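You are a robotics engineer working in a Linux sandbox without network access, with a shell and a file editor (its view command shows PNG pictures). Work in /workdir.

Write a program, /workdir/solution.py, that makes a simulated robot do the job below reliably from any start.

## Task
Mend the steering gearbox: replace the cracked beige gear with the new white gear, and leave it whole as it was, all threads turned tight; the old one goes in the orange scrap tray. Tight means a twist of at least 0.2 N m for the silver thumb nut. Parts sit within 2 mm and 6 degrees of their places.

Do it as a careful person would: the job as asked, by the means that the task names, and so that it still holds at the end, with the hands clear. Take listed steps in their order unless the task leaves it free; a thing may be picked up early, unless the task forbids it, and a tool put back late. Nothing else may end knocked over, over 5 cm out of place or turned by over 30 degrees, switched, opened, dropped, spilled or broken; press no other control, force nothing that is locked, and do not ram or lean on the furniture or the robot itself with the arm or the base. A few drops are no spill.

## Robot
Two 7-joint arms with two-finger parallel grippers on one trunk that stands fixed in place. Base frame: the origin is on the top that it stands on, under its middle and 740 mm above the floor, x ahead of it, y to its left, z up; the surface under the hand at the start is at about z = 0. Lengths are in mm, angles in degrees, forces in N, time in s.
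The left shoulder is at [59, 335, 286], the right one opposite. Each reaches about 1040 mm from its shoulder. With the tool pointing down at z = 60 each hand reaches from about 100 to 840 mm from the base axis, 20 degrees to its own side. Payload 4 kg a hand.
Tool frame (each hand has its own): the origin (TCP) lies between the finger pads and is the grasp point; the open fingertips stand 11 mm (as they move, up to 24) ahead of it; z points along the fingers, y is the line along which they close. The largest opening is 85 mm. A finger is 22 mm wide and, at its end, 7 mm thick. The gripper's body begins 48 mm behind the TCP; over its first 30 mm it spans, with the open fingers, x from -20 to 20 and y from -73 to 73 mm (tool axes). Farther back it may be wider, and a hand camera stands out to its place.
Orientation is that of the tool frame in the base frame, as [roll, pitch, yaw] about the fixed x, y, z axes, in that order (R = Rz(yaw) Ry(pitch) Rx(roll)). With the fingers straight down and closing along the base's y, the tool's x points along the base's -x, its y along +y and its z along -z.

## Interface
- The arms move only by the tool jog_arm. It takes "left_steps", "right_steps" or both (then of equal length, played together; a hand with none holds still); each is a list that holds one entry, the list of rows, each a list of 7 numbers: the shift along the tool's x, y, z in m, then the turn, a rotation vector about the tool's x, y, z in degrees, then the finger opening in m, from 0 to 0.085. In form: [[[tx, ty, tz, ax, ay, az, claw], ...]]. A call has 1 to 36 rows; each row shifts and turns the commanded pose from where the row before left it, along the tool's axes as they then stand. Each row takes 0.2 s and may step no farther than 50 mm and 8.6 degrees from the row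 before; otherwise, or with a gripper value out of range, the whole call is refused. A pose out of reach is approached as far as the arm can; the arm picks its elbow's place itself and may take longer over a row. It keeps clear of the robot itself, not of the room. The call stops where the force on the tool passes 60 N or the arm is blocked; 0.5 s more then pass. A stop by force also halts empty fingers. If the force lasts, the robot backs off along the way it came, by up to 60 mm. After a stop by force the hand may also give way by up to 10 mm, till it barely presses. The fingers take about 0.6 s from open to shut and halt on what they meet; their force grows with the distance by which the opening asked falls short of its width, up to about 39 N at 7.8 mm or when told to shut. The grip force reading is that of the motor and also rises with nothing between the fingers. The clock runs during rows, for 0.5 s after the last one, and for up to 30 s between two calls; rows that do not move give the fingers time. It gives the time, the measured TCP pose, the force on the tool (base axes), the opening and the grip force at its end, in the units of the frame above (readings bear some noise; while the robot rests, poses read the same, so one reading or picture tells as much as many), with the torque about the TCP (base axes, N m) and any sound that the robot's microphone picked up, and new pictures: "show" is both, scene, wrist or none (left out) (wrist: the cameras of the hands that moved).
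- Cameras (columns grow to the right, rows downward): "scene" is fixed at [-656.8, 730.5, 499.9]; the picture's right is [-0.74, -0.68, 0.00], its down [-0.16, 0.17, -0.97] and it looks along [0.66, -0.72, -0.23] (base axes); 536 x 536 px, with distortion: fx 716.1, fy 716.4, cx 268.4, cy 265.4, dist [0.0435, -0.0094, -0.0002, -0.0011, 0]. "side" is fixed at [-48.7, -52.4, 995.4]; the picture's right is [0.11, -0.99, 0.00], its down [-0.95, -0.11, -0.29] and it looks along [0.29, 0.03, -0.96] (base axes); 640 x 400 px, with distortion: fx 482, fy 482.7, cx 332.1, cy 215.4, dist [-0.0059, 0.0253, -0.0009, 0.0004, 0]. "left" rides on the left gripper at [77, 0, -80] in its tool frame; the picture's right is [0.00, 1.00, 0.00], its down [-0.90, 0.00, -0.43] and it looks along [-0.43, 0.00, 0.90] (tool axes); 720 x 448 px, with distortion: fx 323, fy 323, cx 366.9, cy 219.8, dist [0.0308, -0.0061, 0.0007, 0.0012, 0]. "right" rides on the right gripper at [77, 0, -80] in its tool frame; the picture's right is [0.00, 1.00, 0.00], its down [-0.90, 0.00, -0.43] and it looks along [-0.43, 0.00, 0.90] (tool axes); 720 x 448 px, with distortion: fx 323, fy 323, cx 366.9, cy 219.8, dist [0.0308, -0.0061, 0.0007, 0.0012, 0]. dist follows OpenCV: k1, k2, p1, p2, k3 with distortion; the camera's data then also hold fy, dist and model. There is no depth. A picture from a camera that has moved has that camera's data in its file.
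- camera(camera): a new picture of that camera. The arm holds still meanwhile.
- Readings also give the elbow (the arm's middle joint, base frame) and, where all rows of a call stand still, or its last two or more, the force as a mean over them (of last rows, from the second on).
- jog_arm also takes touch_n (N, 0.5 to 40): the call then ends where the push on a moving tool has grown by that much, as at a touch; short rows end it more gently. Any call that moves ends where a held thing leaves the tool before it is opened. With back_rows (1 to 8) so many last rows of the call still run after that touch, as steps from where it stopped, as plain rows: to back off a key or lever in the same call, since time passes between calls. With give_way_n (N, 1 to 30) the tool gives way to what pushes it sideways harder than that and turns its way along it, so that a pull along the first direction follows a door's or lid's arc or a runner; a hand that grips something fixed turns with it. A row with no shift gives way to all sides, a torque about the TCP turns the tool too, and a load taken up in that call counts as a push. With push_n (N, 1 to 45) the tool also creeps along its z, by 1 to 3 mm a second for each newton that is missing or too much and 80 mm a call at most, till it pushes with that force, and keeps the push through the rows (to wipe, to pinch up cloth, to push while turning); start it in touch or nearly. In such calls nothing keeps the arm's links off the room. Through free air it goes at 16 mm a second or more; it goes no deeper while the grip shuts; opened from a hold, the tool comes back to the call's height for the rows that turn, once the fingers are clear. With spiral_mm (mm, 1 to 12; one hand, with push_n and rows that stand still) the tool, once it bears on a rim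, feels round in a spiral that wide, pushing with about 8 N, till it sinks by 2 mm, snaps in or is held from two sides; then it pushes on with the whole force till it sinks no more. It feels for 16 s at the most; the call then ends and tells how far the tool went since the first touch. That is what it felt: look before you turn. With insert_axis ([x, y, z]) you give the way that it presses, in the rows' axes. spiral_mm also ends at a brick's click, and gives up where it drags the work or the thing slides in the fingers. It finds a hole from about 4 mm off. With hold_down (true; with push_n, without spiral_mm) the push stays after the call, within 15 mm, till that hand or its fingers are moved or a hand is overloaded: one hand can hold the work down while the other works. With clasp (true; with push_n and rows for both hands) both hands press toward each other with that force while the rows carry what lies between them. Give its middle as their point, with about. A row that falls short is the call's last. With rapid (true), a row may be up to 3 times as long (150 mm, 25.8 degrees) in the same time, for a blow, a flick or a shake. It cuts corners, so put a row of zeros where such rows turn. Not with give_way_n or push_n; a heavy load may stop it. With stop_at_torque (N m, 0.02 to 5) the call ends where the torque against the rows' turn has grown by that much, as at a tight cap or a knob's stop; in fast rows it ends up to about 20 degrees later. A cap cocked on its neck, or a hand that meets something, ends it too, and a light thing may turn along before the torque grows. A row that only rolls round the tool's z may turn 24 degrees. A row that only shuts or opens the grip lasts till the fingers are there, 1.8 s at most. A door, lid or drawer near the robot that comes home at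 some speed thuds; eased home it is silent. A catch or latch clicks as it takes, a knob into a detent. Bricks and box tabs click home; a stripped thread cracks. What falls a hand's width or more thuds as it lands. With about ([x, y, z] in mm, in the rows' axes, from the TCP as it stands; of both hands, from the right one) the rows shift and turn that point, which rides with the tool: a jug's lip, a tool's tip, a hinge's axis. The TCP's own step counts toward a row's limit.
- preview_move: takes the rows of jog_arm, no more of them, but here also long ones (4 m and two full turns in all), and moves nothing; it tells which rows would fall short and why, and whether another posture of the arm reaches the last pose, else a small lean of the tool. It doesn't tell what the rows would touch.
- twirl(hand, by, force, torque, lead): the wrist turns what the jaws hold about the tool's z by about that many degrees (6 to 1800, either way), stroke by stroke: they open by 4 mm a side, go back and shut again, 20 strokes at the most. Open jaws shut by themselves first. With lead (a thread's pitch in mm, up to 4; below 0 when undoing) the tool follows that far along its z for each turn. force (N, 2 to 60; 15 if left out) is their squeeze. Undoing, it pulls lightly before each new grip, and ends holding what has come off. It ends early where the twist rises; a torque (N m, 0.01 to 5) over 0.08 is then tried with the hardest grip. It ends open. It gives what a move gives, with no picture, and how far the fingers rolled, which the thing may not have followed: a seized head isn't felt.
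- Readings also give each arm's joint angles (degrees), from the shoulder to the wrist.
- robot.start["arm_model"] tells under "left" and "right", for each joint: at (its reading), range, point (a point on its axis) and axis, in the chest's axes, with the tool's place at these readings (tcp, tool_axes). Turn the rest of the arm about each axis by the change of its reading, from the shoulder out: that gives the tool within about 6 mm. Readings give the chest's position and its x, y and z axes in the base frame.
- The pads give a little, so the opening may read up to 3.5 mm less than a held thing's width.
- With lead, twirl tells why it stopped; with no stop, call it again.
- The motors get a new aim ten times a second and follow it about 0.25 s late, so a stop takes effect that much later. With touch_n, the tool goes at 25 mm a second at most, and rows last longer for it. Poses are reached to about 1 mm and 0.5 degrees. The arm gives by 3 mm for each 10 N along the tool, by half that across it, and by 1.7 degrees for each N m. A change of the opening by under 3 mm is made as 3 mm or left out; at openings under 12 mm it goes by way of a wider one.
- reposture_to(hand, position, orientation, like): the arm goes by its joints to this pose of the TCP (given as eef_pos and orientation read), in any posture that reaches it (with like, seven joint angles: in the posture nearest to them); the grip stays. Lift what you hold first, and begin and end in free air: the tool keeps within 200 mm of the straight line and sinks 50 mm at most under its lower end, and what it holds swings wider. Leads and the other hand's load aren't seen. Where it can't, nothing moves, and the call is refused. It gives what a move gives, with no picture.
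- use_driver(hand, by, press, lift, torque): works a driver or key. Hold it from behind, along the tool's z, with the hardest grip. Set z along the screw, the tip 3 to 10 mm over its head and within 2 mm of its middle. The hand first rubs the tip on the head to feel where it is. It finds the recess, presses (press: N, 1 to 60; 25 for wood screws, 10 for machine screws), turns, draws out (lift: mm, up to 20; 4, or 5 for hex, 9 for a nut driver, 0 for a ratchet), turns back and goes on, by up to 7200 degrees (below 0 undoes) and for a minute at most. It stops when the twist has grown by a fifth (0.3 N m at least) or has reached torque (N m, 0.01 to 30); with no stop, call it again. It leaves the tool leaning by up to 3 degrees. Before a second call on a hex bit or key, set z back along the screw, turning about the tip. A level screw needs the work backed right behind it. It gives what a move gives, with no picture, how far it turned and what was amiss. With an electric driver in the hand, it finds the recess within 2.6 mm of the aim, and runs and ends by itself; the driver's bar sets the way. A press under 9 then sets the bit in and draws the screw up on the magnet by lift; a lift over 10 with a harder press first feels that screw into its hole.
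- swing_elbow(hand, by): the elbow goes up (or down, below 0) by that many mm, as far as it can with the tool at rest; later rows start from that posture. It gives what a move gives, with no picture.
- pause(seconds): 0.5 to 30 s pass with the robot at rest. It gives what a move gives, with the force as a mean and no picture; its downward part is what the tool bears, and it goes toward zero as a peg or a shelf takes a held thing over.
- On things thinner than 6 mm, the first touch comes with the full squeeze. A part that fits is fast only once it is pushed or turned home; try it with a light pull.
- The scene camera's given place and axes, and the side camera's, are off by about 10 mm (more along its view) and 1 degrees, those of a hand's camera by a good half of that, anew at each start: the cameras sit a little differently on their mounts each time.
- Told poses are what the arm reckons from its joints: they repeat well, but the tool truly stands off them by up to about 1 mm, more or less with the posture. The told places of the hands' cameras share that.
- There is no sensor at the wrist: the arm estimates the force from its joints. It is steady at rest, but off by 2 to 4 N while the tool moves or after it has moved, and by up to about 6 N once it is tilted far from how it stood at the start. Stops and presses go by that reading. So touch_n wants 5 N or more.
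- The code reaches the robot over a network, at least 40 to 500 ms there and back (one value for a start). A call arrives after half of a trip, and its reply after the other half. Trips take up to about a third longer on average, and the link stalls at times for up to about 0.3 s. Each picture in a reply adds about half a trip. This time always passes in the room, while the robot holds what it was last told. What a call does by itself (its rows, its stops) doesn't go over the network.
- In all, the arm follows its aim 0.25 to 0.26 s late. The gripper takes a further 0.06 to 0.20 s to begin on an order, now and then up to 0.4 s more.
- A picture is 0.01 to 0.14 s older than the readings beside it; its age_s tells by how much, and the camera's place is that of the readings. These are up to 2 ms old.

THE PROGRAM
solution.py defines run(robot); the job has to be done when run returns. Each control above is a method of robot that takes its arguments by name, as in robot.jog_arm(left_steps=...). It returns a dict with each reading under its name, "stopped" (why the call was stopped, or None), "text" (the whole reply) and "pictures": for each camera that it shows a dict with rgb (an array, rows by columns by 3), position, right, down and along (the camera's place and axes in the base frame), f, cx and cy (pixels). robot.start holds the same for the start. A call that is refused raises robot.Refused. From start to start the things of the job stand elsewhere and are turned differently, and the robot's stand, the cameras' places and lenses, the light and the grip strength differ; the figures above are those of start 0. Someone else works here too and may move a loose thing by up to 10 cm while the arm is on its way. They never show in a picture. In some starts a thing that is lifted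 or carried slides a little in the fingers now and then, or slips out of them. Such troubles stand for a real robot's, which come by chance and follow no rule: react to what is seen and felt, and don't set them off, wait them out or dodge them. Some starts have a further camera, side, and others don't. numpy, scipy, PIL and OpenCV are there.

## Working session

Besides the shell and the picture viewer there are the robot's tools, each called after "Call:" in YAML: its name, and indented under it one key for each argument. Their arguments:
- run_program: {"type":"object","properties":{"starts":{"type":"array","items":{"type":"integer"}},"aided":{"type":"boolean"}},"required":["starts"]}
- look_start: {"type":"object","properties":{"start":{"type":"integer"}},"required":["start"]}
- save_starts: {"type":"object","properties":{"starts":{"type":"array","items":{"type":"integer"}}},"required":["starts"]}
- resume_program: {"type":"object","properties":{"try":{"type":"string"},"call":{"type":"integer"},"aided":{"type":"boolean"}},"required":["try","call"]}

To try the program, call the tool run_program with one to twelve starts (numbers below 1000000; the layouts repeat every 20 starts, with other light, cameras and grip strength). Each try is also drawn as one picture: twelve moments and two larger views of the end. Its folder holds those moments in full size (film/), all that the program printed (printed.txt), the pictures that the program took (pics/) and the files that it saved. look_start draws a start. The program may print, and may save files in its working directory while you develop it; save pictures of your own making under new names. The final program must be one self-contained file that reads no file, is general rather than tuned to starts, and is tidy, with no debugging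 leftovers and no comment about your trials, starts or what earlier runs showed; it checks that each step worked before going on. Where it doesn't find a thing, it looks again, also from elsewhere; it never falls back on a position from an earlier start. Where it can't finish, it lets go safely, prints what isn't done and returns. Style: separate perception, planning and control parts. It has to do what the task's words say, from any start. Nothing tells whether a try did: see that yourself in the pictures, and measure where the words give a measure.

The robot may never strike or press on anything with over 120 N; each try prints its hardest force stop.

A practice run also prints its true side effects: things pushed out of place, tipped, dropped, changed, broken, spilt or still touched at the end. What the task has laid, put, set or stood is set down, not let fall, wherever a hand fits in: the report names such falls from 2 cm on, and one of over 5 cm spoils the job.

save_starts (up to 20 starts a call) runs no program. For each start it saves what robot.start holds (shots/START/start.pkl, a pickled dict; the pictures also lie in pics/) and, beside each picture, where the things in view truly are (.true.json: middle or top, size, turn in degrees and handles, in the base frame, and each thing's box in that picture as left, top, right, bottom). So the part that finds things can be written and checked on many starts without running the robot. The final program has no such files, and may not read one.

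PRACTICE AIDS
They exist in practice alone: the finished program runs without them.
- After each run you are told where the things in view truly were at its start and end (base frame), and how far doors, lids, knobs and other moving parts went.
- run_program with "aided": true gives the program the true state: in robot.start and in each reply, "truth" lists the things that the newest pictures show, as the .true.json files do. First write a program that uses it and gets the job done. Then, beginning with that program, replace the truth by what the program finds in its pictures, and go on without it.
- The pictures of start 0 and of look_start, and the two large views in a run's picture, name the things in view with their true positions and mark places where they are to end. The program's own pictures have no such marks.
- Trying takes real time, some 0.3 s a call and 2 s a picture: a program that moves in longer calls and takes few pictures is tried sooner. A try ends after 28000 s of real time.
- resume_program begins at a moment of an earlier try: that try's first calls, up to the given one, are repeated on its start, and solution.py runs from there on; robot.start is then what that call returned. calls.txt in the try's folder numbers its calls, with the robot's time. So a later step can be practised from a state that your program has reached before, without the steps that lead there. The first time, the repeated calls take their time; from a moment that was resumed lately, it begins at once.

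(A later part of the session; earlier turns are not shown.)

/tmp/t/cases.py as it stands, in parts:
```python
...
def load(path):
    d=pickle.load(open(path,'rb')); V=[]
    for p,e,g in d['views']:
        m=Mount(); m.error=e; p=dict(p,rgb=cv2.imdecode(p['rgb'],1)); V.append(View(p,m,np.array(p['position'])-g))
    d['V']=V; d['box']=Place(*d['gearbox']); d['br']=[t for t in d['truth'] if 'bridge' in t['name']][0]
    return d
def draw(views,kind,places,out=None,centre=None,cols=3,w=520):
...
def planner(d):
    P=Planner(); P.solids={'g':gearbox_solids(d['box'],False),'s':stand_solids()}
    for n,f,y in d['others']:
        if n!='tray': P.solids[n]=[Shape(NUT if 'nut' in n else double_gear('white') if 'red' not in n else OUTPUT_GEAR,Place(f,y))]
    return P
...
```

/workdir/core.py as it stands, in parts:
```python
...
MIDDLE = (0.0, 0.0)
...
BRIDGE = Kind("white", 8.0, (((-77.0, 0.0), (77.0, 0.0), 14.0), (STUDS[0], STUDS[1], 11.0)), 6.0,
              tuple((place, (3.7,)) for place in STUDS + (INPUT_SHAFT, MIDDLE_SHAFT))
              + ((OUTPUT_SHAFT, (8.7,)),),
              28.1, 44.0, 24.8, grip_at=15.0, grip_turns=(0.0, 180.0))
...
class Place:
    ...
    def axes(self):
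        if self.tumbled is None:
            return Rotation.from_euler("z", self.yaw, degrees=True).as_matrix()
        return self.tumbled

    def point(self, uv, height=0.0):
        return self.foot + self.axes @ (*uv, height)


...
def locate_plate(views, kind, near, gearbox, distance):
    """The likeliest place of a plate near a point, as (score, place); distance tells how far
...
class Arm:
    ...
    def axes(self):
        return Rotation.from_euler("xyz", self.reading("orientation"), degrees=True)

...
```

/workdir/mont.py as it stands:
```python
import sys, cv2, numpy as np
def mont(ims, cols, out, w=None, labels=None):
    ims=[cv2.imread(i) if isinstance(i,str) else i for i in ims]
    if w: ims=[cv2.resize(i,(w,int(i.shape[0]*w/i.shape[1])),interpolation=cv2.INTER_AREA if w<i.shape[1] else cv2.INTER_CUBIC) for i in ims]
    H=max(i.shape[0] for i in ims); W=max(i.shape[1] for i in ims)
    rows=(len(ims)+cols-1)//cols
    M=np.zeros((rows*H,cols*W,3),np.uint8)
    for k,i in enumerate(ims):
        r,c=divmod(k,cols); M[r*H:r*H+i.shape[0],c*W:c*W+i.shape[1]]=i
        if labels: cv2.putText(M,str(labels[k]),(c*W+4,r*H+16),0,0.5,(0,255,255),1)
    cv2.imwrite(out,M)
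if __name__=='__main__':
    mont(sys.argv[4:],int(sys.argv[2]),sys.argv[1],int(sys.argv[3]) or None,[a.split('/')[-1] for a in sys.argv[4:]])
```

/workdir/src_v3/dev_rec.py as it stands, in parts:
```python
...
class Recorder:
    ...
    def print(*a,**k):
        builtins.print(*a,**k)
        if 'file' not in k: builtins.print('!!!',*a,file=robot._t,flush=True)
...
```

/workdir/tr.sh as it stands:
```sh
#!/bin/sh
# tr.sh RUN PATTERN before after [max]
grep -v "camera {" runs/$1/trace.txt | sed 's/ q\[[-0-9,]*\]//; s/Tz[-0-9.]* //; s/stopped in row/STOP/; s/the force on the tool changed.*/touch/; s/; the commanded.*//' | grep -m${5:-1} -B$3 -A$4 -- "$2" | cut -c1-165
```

```bash
cd /workdir && ./tr.sh 017_start37 "DROP 0" 4 22; echo; ./tr.sh 017_start39 "drop 1: the fingers" 22 3; grep -A14 "Backing off" runs/017_start39/trace.txt | cut -c1-200; grep -B3 "Backing off" runs/017_start39/trace.txt | cut -c1-200
```

```text
#237 520 r n7  p[313.1,-567.6,64.6] o[0.2,0.4,-30.1] F[-0.9,-0.1,-2.0] w28.1  
#238 521 r n1  p[311.6,-567.9,99.7] o[-0.1,-0.2,-30.1] F[-1.4,0.1,-0.9] w28.1  
    in hand bridge 0.65 [ 0.37 -0.  ] 0.3
#240 526 r n22  p[200.3,-0.8,163.2] o[-0.1,-0.4,90.2] F[-1.1,0.1,-0.5] w28.1  
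    DROP 0 176 28 2
#241 528 r n4  p[132.3,4.8,162.1] o[-0.2,0.1,93.7] F[-0.8,0.9,1.1] w40.4  
#242 532 r n20  p[217.5,18.7,239.9] o[-0.1,14.1,-33.0] F[-1.3,1.0,0.3] w40.4  
#244 534 r n8  p[263.6,-42.6,284.8] o[0.1,14.0,22.5] F[-2.1,0.5,0.5] w40.4  
#246 537 r n8  p[77.0,75.0,239.4] o[-0.1,14.3,76.7] F[-1.2,0.1,1.7] w40.4  
#248 539 r n8  p[67.8,-9.9,285.4] o[-0.2,13.6,132.2] F[-0.3,0.4,0.0] w40.4  
#250 541 r n6  p[77.5,75.5,239.9] o[0.4,13.9,167.4] F[-0.6,0.0,-0.3] w40.4  
    tumbled 5 0.39 (array([ 89. , -33.3,   4. ]), [[-0.13, -0.99, 0.0], [0.99, -0.13, 0.0], [0.0, 0.0, 1.0]])
    truth [([200.0, -15.0, 142.0], -90.0, 1)]
    FINDER MISSED; true score 0.04
    pinch right [205.9  -3.  155.8  90.9   0.   -6. ] 28.0 3
#252 551 r n1  p[77.6,74.8,240.0] o[0.3,13.9,167.3] F[-0.6,-0.1,-0.1] w44.4  
#253 555 r n15  p[198.1,-3.1,230.3] o[-6.0,-0.2,91.0] F[-1.5,1.1,0.3] w44.4  
#254 556 r n1  p[201.5,-4.0,199.1] o[-6.0,0.1,90.7] F[-0.8,-0.1,0.1] w44.4  
#255 556 r n1  p[201.3,-2.7,199.8] o[-6.0,0.0,90.6] F[-0.8,-0.1,-0.3] w44.4  
#256 560 r n12 {'touch_n': 7.0} p[205.7,-2.7,155.1] o[-6.0,0.1,91.1] F[-0.6,0.2,0.9] w44.4  
#257 560 r n1  p[205.9,-2.7,156.4] o[-6.0,0.1,91.1] F[-1.1,0.5,0.4] w44.4  
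#258 561 r n1  p[205.9,-2.7,156.4] o[-6.0,0.1,91.1] F[-1.1,0.5,0.3] w0.0  
!!! Trying to recover 0: the fingers shut to 0.0 mm, not 28.0
#259 563 r n1  p[205.9,-2.7,156.4] o[-6.0,0.1,91.1] F[-1.1,0.5,0.4] w19.9  
#260 564 r n3  p[200.2,-2.7,206.0] o[-6.0,0.0,91.1] F[-0.2,0.8,-0.6] w19.9  
#261 569 r n22  p[292.2,-16.9,239.5] o[0.0,14.1,-45.6] F[-0.6,0.0,0.1] w19.9  
#263 571 r n8  p[305.2,-81.9,285.2] o[0.2,13.9,9.9] F[-1.5,0.9,0.2] w19.9  

#273 684 l n1  p[317.1,436.3,99.8] o[-0.1,-0.1,94.0] F[-2.1,-0.3,-0.9] w27.9  
    in hand bridge 0.68 [-0.32  0.53] 0.3
#275 688 l n10  p[333.3,307.1,100.6] o[-0.1,-0.1,29.9] F[-2.5,1.4,-1.1] w27.9  
#276 689 l n4  p[332.6,307.4,36.9] o[-0.1,0.0,30.0] F[-1.6,1.0,0.6] w27.9  
#277 691 l n6 {'touch_n': 7.0} p[333.4,307.5,25.1] o[-0.2,-0.1,30.0] F[-1.4,-0.8,1.9] w27.9 STOP 6 (left hand): touch
#278 693 l n1  p[333.5,307.6,25.1] o[-0.2,-0.1,30.0] F[0.2,0.7,3.1] w44.0  
#279 694 l n4  p[333.3,307.9,100.4] o[-0.2,-0.1,30.0] F[-1.4,0.9,0.6] w44.0  
#281 704 l n36  p[296.1,663.3,335.6] o[0.2,0.2,60.6] F[-2.2,-0.2,0.2] w44.0  
#282 708 l n12  p[-95.5,718.1,337.5] o[0.1,0.1,112.0] F[-0.3,2.3,0.1] w44.0  
#283 709 r n1  p[-97.1,-719.7,335.1] o[0.2,0.0,-111.9] F[1.7,-1.8,-2.0] w44.0  
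#284 717 r n36  p[259.5,0.3,334.9] o[-0.4,-0.1,40.3] F[1.9,-0.3,-1.5] w44.0  
#285 721 r n12  p[334.0,306.7,97.9] o[0.0,0.3,30.2] F[-0.4,0.4,-1.9] w44.0  
    pick bridge [332.9 307.5  24.8  30.1   0.    0. ] 0.0 28 [ 0.  -0.6  0.  -0.1  0.   0. ]
#287 723 r n2  p[333.6,306.8,35.6] o[0.0,-0.1,29.8] F[-1.2,-0.2,-0.3] w44.0  
#288 724 r n1  p[333.2,306.6,35.2] o[0.0,-0.1,29.8] F[-1.1,-0.8,-0.6] w44.0  
#289 725 r n3 {'touch_n': 7.0} p[332.5,307.5,28.0] o[0.2,-0.1,30.4] F[-1.4,-3.1,5.5] w44.4  
#290 726 r n1  p[332.1,308.3,27.6] o[0.2,-0.1,30.1] F[-1.9,-3.7,6.4] w44.4  
#291 727 r n1  p[332.3,308.1,27.5] o[0.4,-0.1,30.2] F[-2.4,-3.0,7.9] w44.9  
#292 728 r n1  p[332.0,308.8,27.4] o[0.3,0.3,30.0] F[-2.8,-1.2,9.1] w44.9  
#293 729 r n1  p[332.4,308.1,27.5] o[0.3,0.1,30.2] F[-3.8,-3.1,10.8] w44.9  
#294 730 r n1  p[332.5,307.9,27.4] o[0.5,0.0,30.2] F[-4.4,-2.7,13.2] w44.9  
#295 732 r n1  p[334.4,307.9,30.1] o[-0.3,-0.5,30.0] F[0.8,-1.1,14.5] w0.0  
!!! Trying to drop 1: the fingers shut to 0.0 mm, not 28.1
#296 734 r n1  p[334.3,307.8,30.5] o[-0.2,-0.4,30.0] F[-0.7,0.6,-1.0] w20.0  
#297 736 r n3  p[334.0,304.1,66.7] o[-1.0,-0.1,29.5] F[-1.4,0.6,-3.3] w20.0  
!!! Backing off: the right hand falls short
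!!! Backing off: the right hand falls short
#298 737 r n3  p[334.2,304.6,117.3] o[-1.0,-0.1,29.5] F[-0.9,-1.8,-1.5] Tz0.04 w20.0 q[77,68,44,32,-39,88,-26]  
#299 738 r n1  p[334.1,304.8,116.5] o[-1.0,-0.1,29.6] F[-0.9,-1.7,-0.4] Tz0.07 w44.0 q[77,68,44,32,-39,88,-26]  
#300 742 r n7  p[333.5,302.7,229.0] o[-0.8,-0.4,29.6] F[1.0,-0.5,-2.8] Tz-0.03 w44.0 q[68,69,41,1,-40,110,-37]  
!!! Trying to drop 1: the right hand falls short
#301 744 r n4  p[333.0,302.1,237.6] o[-0.3,-0.5,29.6] F[-0.5,-0.6,-4.0] Tz0.06 w44.0 q[68,68,43,2,-42,110,-36]  
!!! Trying to drop 1: the right hand falls short
#302 745 r n4  p[332.4,300.9,244.8] o[-0.4,-0.9,29.6] F[1.1,-3.3,-3.2] Tz0.1 w44.0 q[68,67,43,2,-41,111,-36]  
!!! Trying to drop 1: the right hand falls short
#303 747 r n4  p[332.0,299.5,251.1] o[-0.3,-1.0,29.6] F[1.4,0.4,-3.7] Tz-0.01 w44.0 q[68,67,43,1,-41,111,-37]  
!!! Trying to drop 1: the right hand falls short
#304 749 r n4  p[331.1,298.2,257.7] o[-0.1,-1.2,29.6] F[0.2,-0.1,-2.7] Tz0.01 w44.0 q[68,66,44,2,-42,111,-36]  
!!! Trying to drop 1: the right hand falls short
#305 751 r n3  p[330.7,296.5,263.1] o[0.0,-1.3,29.6] F[-0.6,-0.7,-4.0] Tz0.02 w44.0 q[68,66,44,2,-42,112,-36]  
!!! Trying to move the hands clear: the right hand falls short
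!!! Trying to drop 1: the fingers shut to 0.0 mm, not 28.1
#296 734 r n1  p[334.3,307.8,30.5] o[-0.2,-0.4,30.0] F[-0.7,0.6,-1.0] Tz0.01 w20.0 q[79,72,44,40,-42,78,-22]  
#297 736 r n3  p[334.0,304.1,66.7] o[-1.0,-0.1,29.5] F[-1.4,0.6,-3.3] Tz0.1 w20.0 q[78,70,44,37,-40,82,-24]  
!!! Backing off: the right hand falls short
```

```bash
cd /tmp/t; python3 - <<'E'
from cases import *
ims=[]
for run,k in (('017_start37',0),('017_start28',1)):
    path=sorted(glob.glob(f'/workdir/runs/{run}/case*.pkl'),key=lambda s:(len(s),s))[k]
    d=load(path); s,p=locate_plate(d['V'],BRIDGE,d['near'],d['box'],planner(d).distance); print(s,p.point(MIDDLE,4),p.axes.round(2),d['br'])
    ims+=draw(d['V'],BRIDGE,[p])
mont(ims,5,'/workdir/v/a.png',380)
E
```

```text
0.38949399766246956 [ 88.9589737  -33.30146956   4.        ] [[-0.13 -0.99  0.  ]
 [ 0.99 -0.13  0.  ]
 [ 0.    0.    1.  ]] {'name': 'silver bridge plate', 'centre': [200.0, -15.0, 142.0], 'size': [182.0, 86.0, 8.0], 'yaw': -90.0, 'tilt': 1, 'foot_top_z': [137.0, 147.0]}
0.18174140328655067 [259.37907101  54.83899448  31.48795507] [[-0.54 -0.57  0.62]
 [ 0.84 -0.41  0.36]
 [ 0.04  0.71  0.7 ]] {'name': 'silver bridge plate', 'centre': [257.0, 55.0, 23.0], 'size': [182.0, 86.0, 8.0], 'yaw': -59.0, 'tilt': 133, 'foot_top_z': [-22.0, 68.0]}
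```

View /workdir/v/a.png

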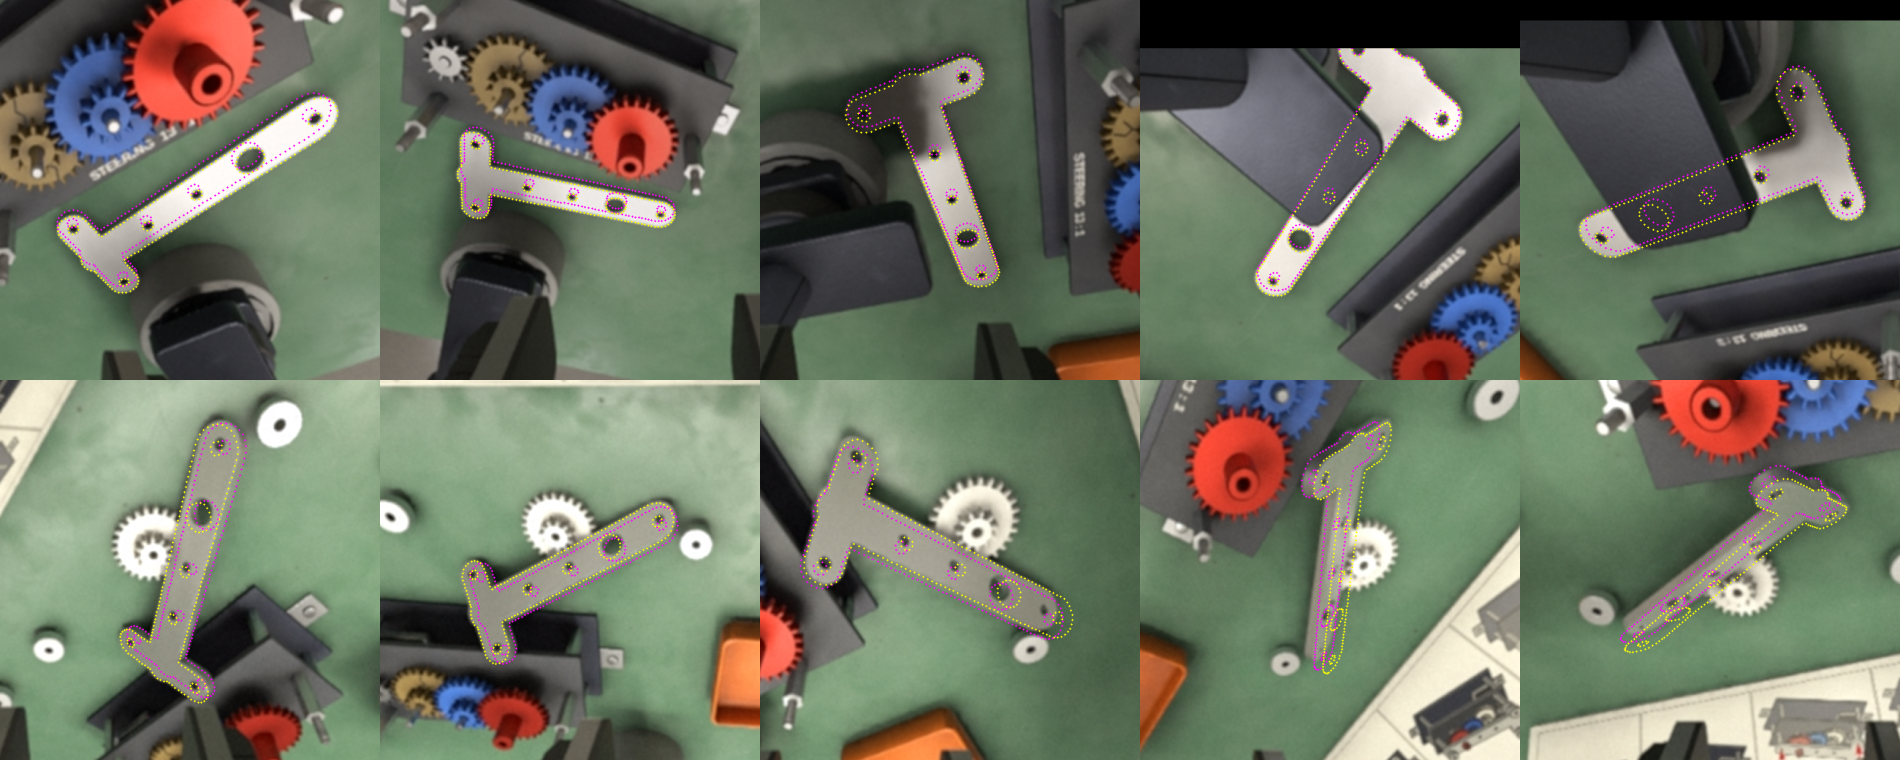

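```bash
cd /workdir && ./build.sh && wc -l src/*.py && cat build.sh && cat src/p0_model.py
```

```text
    45 src/dev_collect.py
    53 src/dev_drop.py
    34 src/dev_rec.py
    21 src/dev_resume.py
   199 src/p0_model.py
   339 src/p1_perception.py
   219 src/p1b_tumbled.py
   547 src/p2_planning.py
   168 src/p3_control.py
   631 src/p4_job.py
  2256 total
#!/bin/sh
cd /workdir
for f in src/p0_model.py src/p1_perception.py src/p1b_tumbled.py src/p2_planning.py src/p3_control.py src/p4_job.py; do python3 -c "import sys;print(open('$f').read().strip()+'\n\n')"; done > core.py
cat core.py src/dev_rec.py > solution.py
python3 -c "import core"
"""Mend the steering gearbox.

The thumb nuts, the bridge plate and the red and blue gears come off and are laid on the
mat, the cracked gear goes in the scrap tray, and the gearbox is built up again round the
new gear.

Lengths are in mm and angles in degrees, in the base frame. A hand's pose is the vector
[x, y, z, heading, lean, tip]: heading is the bearing of the tool's x (the camera's side),
lean tilts the fingers from straight down toward that side, about their closing line, and
tip then tilts them about the tool's x.
"""
import itertools
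from contextlib import contextmanager
from dataclasses import dataclass, replace

import cv2
import numpy as np
from scipy import ndimage, optimize
from scipy.spatial.transform import Rotation


# ======================================================================================
# The robot and the parts
# ======================================================================================

HANDS = ("left", "right")
SIDE = {"left": 1, "right": -1}
SHOULDER = {hand: np.array([60.0, 330.0 * SIDE[hand], 286.0]) for hand in HANDS}
UPPER_ARM, FOREARM, WRIST_TO_TCP = 421.0, 314.0, 310.0
CAMERA_IN_TOOL = np.array([77.0, 0.0, -80.0])
WIDE_OPEN = 85.0
UP, TWIST, LEAN = np.eye(6)[2:5]     # unit changes of a pose

# Along (u) and across (v) the gearbox, from the middle of the bridge; +u is its T end.
STUDS = ((77.0, 32.0), (77.0, -32.0), (-79.0, 0.0))
MOTOR_SHAFT, INPUT_SHAFT = (73.0, 0.0), (35.65, 0.0)
MIDDLE_SHAFT, OUTPUT_SHAFT = (-1.7, 0.0), (-39.0, 0.0)
STUD_TOP, SHAFT_TOP = 112.0, 97.0
# The gearbox's tabs, base and deck lie round one middle; each is (half size, bottom, top).
FRAME_MIDDLE = (5.0, 0.0)
FRAME = (((120, 12), 0, 6), ((100, 50), 0, 6), ((94, 42), 50, 54))
WHEEL_TEETH, PINION_TEETH = 26, 11
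THREAD_PITCH, THREAD_TURNS = 1.0, 6.0
TRAY_SIZE, TRAY_FLOOR = (140.0, 110.0), 4.0


@dataclass(frozen=True)
class Kind:
    """The shape of a part, what marks it in a picture, and how it is gripped."""
    colour: str
    height: float
    outline: tuple          # strokes (from, to, radius) that cover it, seen from above
    outline_height: float
    marks: tuple = ()       # circles (place, radii) on its top face
    width: float = 0.0      # between the fingers
    opening: float = 0.0    # of the fingers on their way to it
    grip_height: float = 0.0  # of the TCP over its foot
    grip_at: float = 0.0    # of the TCP along its u
    grip_turns: tuple = ()  # headings, from its yaw, with a firm grip; any, if empty
    teeth: tuple = ()       # rings (number, radius, height) of teeth

    @property
    def is_round(self):
        return len(self.outline) == 1

    @property
    def radius(self):
        return max(np.hypot(*end) + r for a, b, r in self.outline for end in (a, b))

    def distance(self, uv):
        """How far points (u, v) lie outside the outline."""
        gaps = []
        for a, b, radius in self.outline:
            along, offset = np.subtract(b, a), uv - np.array(a)
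            share = np.clip(offset @ along / max(along @ along, 1e-9), 0, 1)
            gaps.append(np.linalg.norm(offset - share[..., None] * along, axis=-1) - radius)
        return np.min(gaps, axis=0)


MIDDLE = (0.0, 0.0)
WHEEL, PINION = (WHEEL_TEETH, 26.0, 8.0), (PINION_TEETH, 11.3, 20.0)


def double_gear(colour):
    """A wheel under a pinion. It is gripped with a pinion tooth square to a finger."""
    turns = tuple(90.0 + np.arange(2 * PINION_TEETH) * 180.0 / PINION_TEETH)
    return Kind(colour, 20.0, ((MIDDLE, MIDDLE, 28.0),), 8.0, ((MIDDLE, (3.3,)),),
                25.7, 38.0, 33.5, grip_turns=turns, teeth=(WHEEL, PINION))


NUT = Kind("white", 16.0, ((MIDDLE, MIDDLE, 12.5),), 12.0, ((MIDDLE, (12.2, 3.4)),),
           24.6, 35.0, 27.5)
OUTPUT_GEAR = Kind("red", 34.0, ((MIDDLE, MIDDLE, 28.0),), 8.0, ((MIDDLE, (7.5, 3.3)),),
                   16.1, 30.0, 41.0, teeth=(WHEEL,))
BRIDGE = Kind("white", 8.0, (((-77.0, 0.0), (77.0, 0.0), 14.0), (STUDS[0], STUDS[1], 11.0)), 6.0,
              tuple((place, (3.7,)) for place in STUDS + (INPUT_SHAFT, MIDDLE_SHAFT))
              + ((OUTPUT_SHAFT, (8.7,)),),
              28.1, 44.0, 24.8, grip_at=15.0, grip_turns=(0.0, 180.0))
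TRAY = Kind("orange", 30.0, tuple(((-56.0, v), (56.0, v), 14.0) for v in np.linspace(-41, 41, 6)), 22.0)


@dataclass
class Place:
    """Where a thing stands: the middle of its foot, and the bearing of its u.

    A gear's u passes through a gap of its wheel and a tooth of its pinion."""
    foot: np.ndarray
    yaw: float = 0.0
    tumbled: np.ndarray = None  # its axes, where it does not stand upright

    @property
    def axes(self):
        if self.tumbled is None:
            return Rotation.from_euler("z", self.yaw, degrees=True).as_matrix()
        return self.tumbled

    def point(self, uv, height=0.0):
        return self.foot + self.axes @ (*uv, height)


@dataclass(eq=False)
class Part:
    """A loose thing, and what is known of it."""
    name: str
    kind: Kind
    seat_uv: tuple = None   # its place in the gearbox
    seat_height: float = 0.0
    seated: bool = False
    seat_yaw: float = 0.0   # from the gearbox's u
    first_yaw: float = 0.0  # of a gear, as it meshed before the job
    rise: float = 0.0       # of a nut, up its thread
    hand: str = None        # the one that turns a nut
    place: Place = None     # where it was last seen or put, when out of the gearbox
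    lost: bool = False      # it has left the fingers, somewhere near that place

    def seat(self, gearbox):
        return Place(gearbox.point(self.seat_uv, self.seat_height + self.rise),
                     gearbox.yaw + self.seat_yaw)


class Trouble(Exception):
    """A step did not work out."""


def wrap(angle, period=360.0):
    return (angle + period / 2) % period - period / 2


def bearing(vector):
    return np.degrees(np.arctan2(vector[..., 1], vector[..., 0]))


def turned(uv, angle):
    """The flat vectors uv, turned counter-clockwise by the angles."""
    uv = np.asarray(uv, float)
    c, s = np.cos(np.radians(angle)), np.sin(np.radians(angle))
    return np.stack([c * uv[..., 0] - s * uv[..., 1], s * uv[..., 0] + c * uv[..., 1]], -1)


def tool_axes(poses):
    """Rotation matrices of poses; their columns are the tool's x, y and z."""
    heading, lean, tip = np.radians(poses[..., 3]), *np.radians([poses[..., 4:5], poses[..., 5:6]])
    c, s, zero = np.cos(heading), np.sin(heading), np.zeros_like(heading)
    out, across, down = np.stack([c, s, zero], -1), np.stack([s, -c, zero], -1), np.array([0, 0, -1])
    ahead = np.sin(lean) * out + np.cos(lean) * down
    return np.stack([np.cos(lean) * out - np.sin(lean) * down,
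                     np.cos(tip) * across + np.sin(tip) * ahead,
                     np.cos(tip) * ahead - np.sin(tip) * across], -1)


def pose_of(position, axes):
    """The poses with these positions and tool axes."""
    lean, tip = np.arcsin(np.clip(axes[..., 2, 0], -1, 1)), np.arctan2(-axes[..., 2, 1], -axes[..., 2, 2])
    angles = np.stack([bearing(axes[..., 0]), np.degrees(lean), np.degrees(tip)], -1)
    return np.concatenate([position, angles], -1)


def upright(point, heading):
    return np.array([*point, heading, 0.0, 0.0])


def backed_off(poses, distance, slant=0.0):
    """The poses, drawn back along the tool, or along a line that leans more by the slant."""
    poses = np.array(poses, float)
    poses[..., :3] -= distance * tool_axes(poses + slant * LEAN)[..., 2]
    return poses


def at_height(poses, z):
    poses = np.array(poses, float)
    poses[..., 2] = z
    return poses


def grid(*axes):
    """Every combination of the values, one to a row."""
    return np.stack(np.meshgrid(*axes, indexing="ij"), -1).reshape(-1, len(axes)).astype(float)
```

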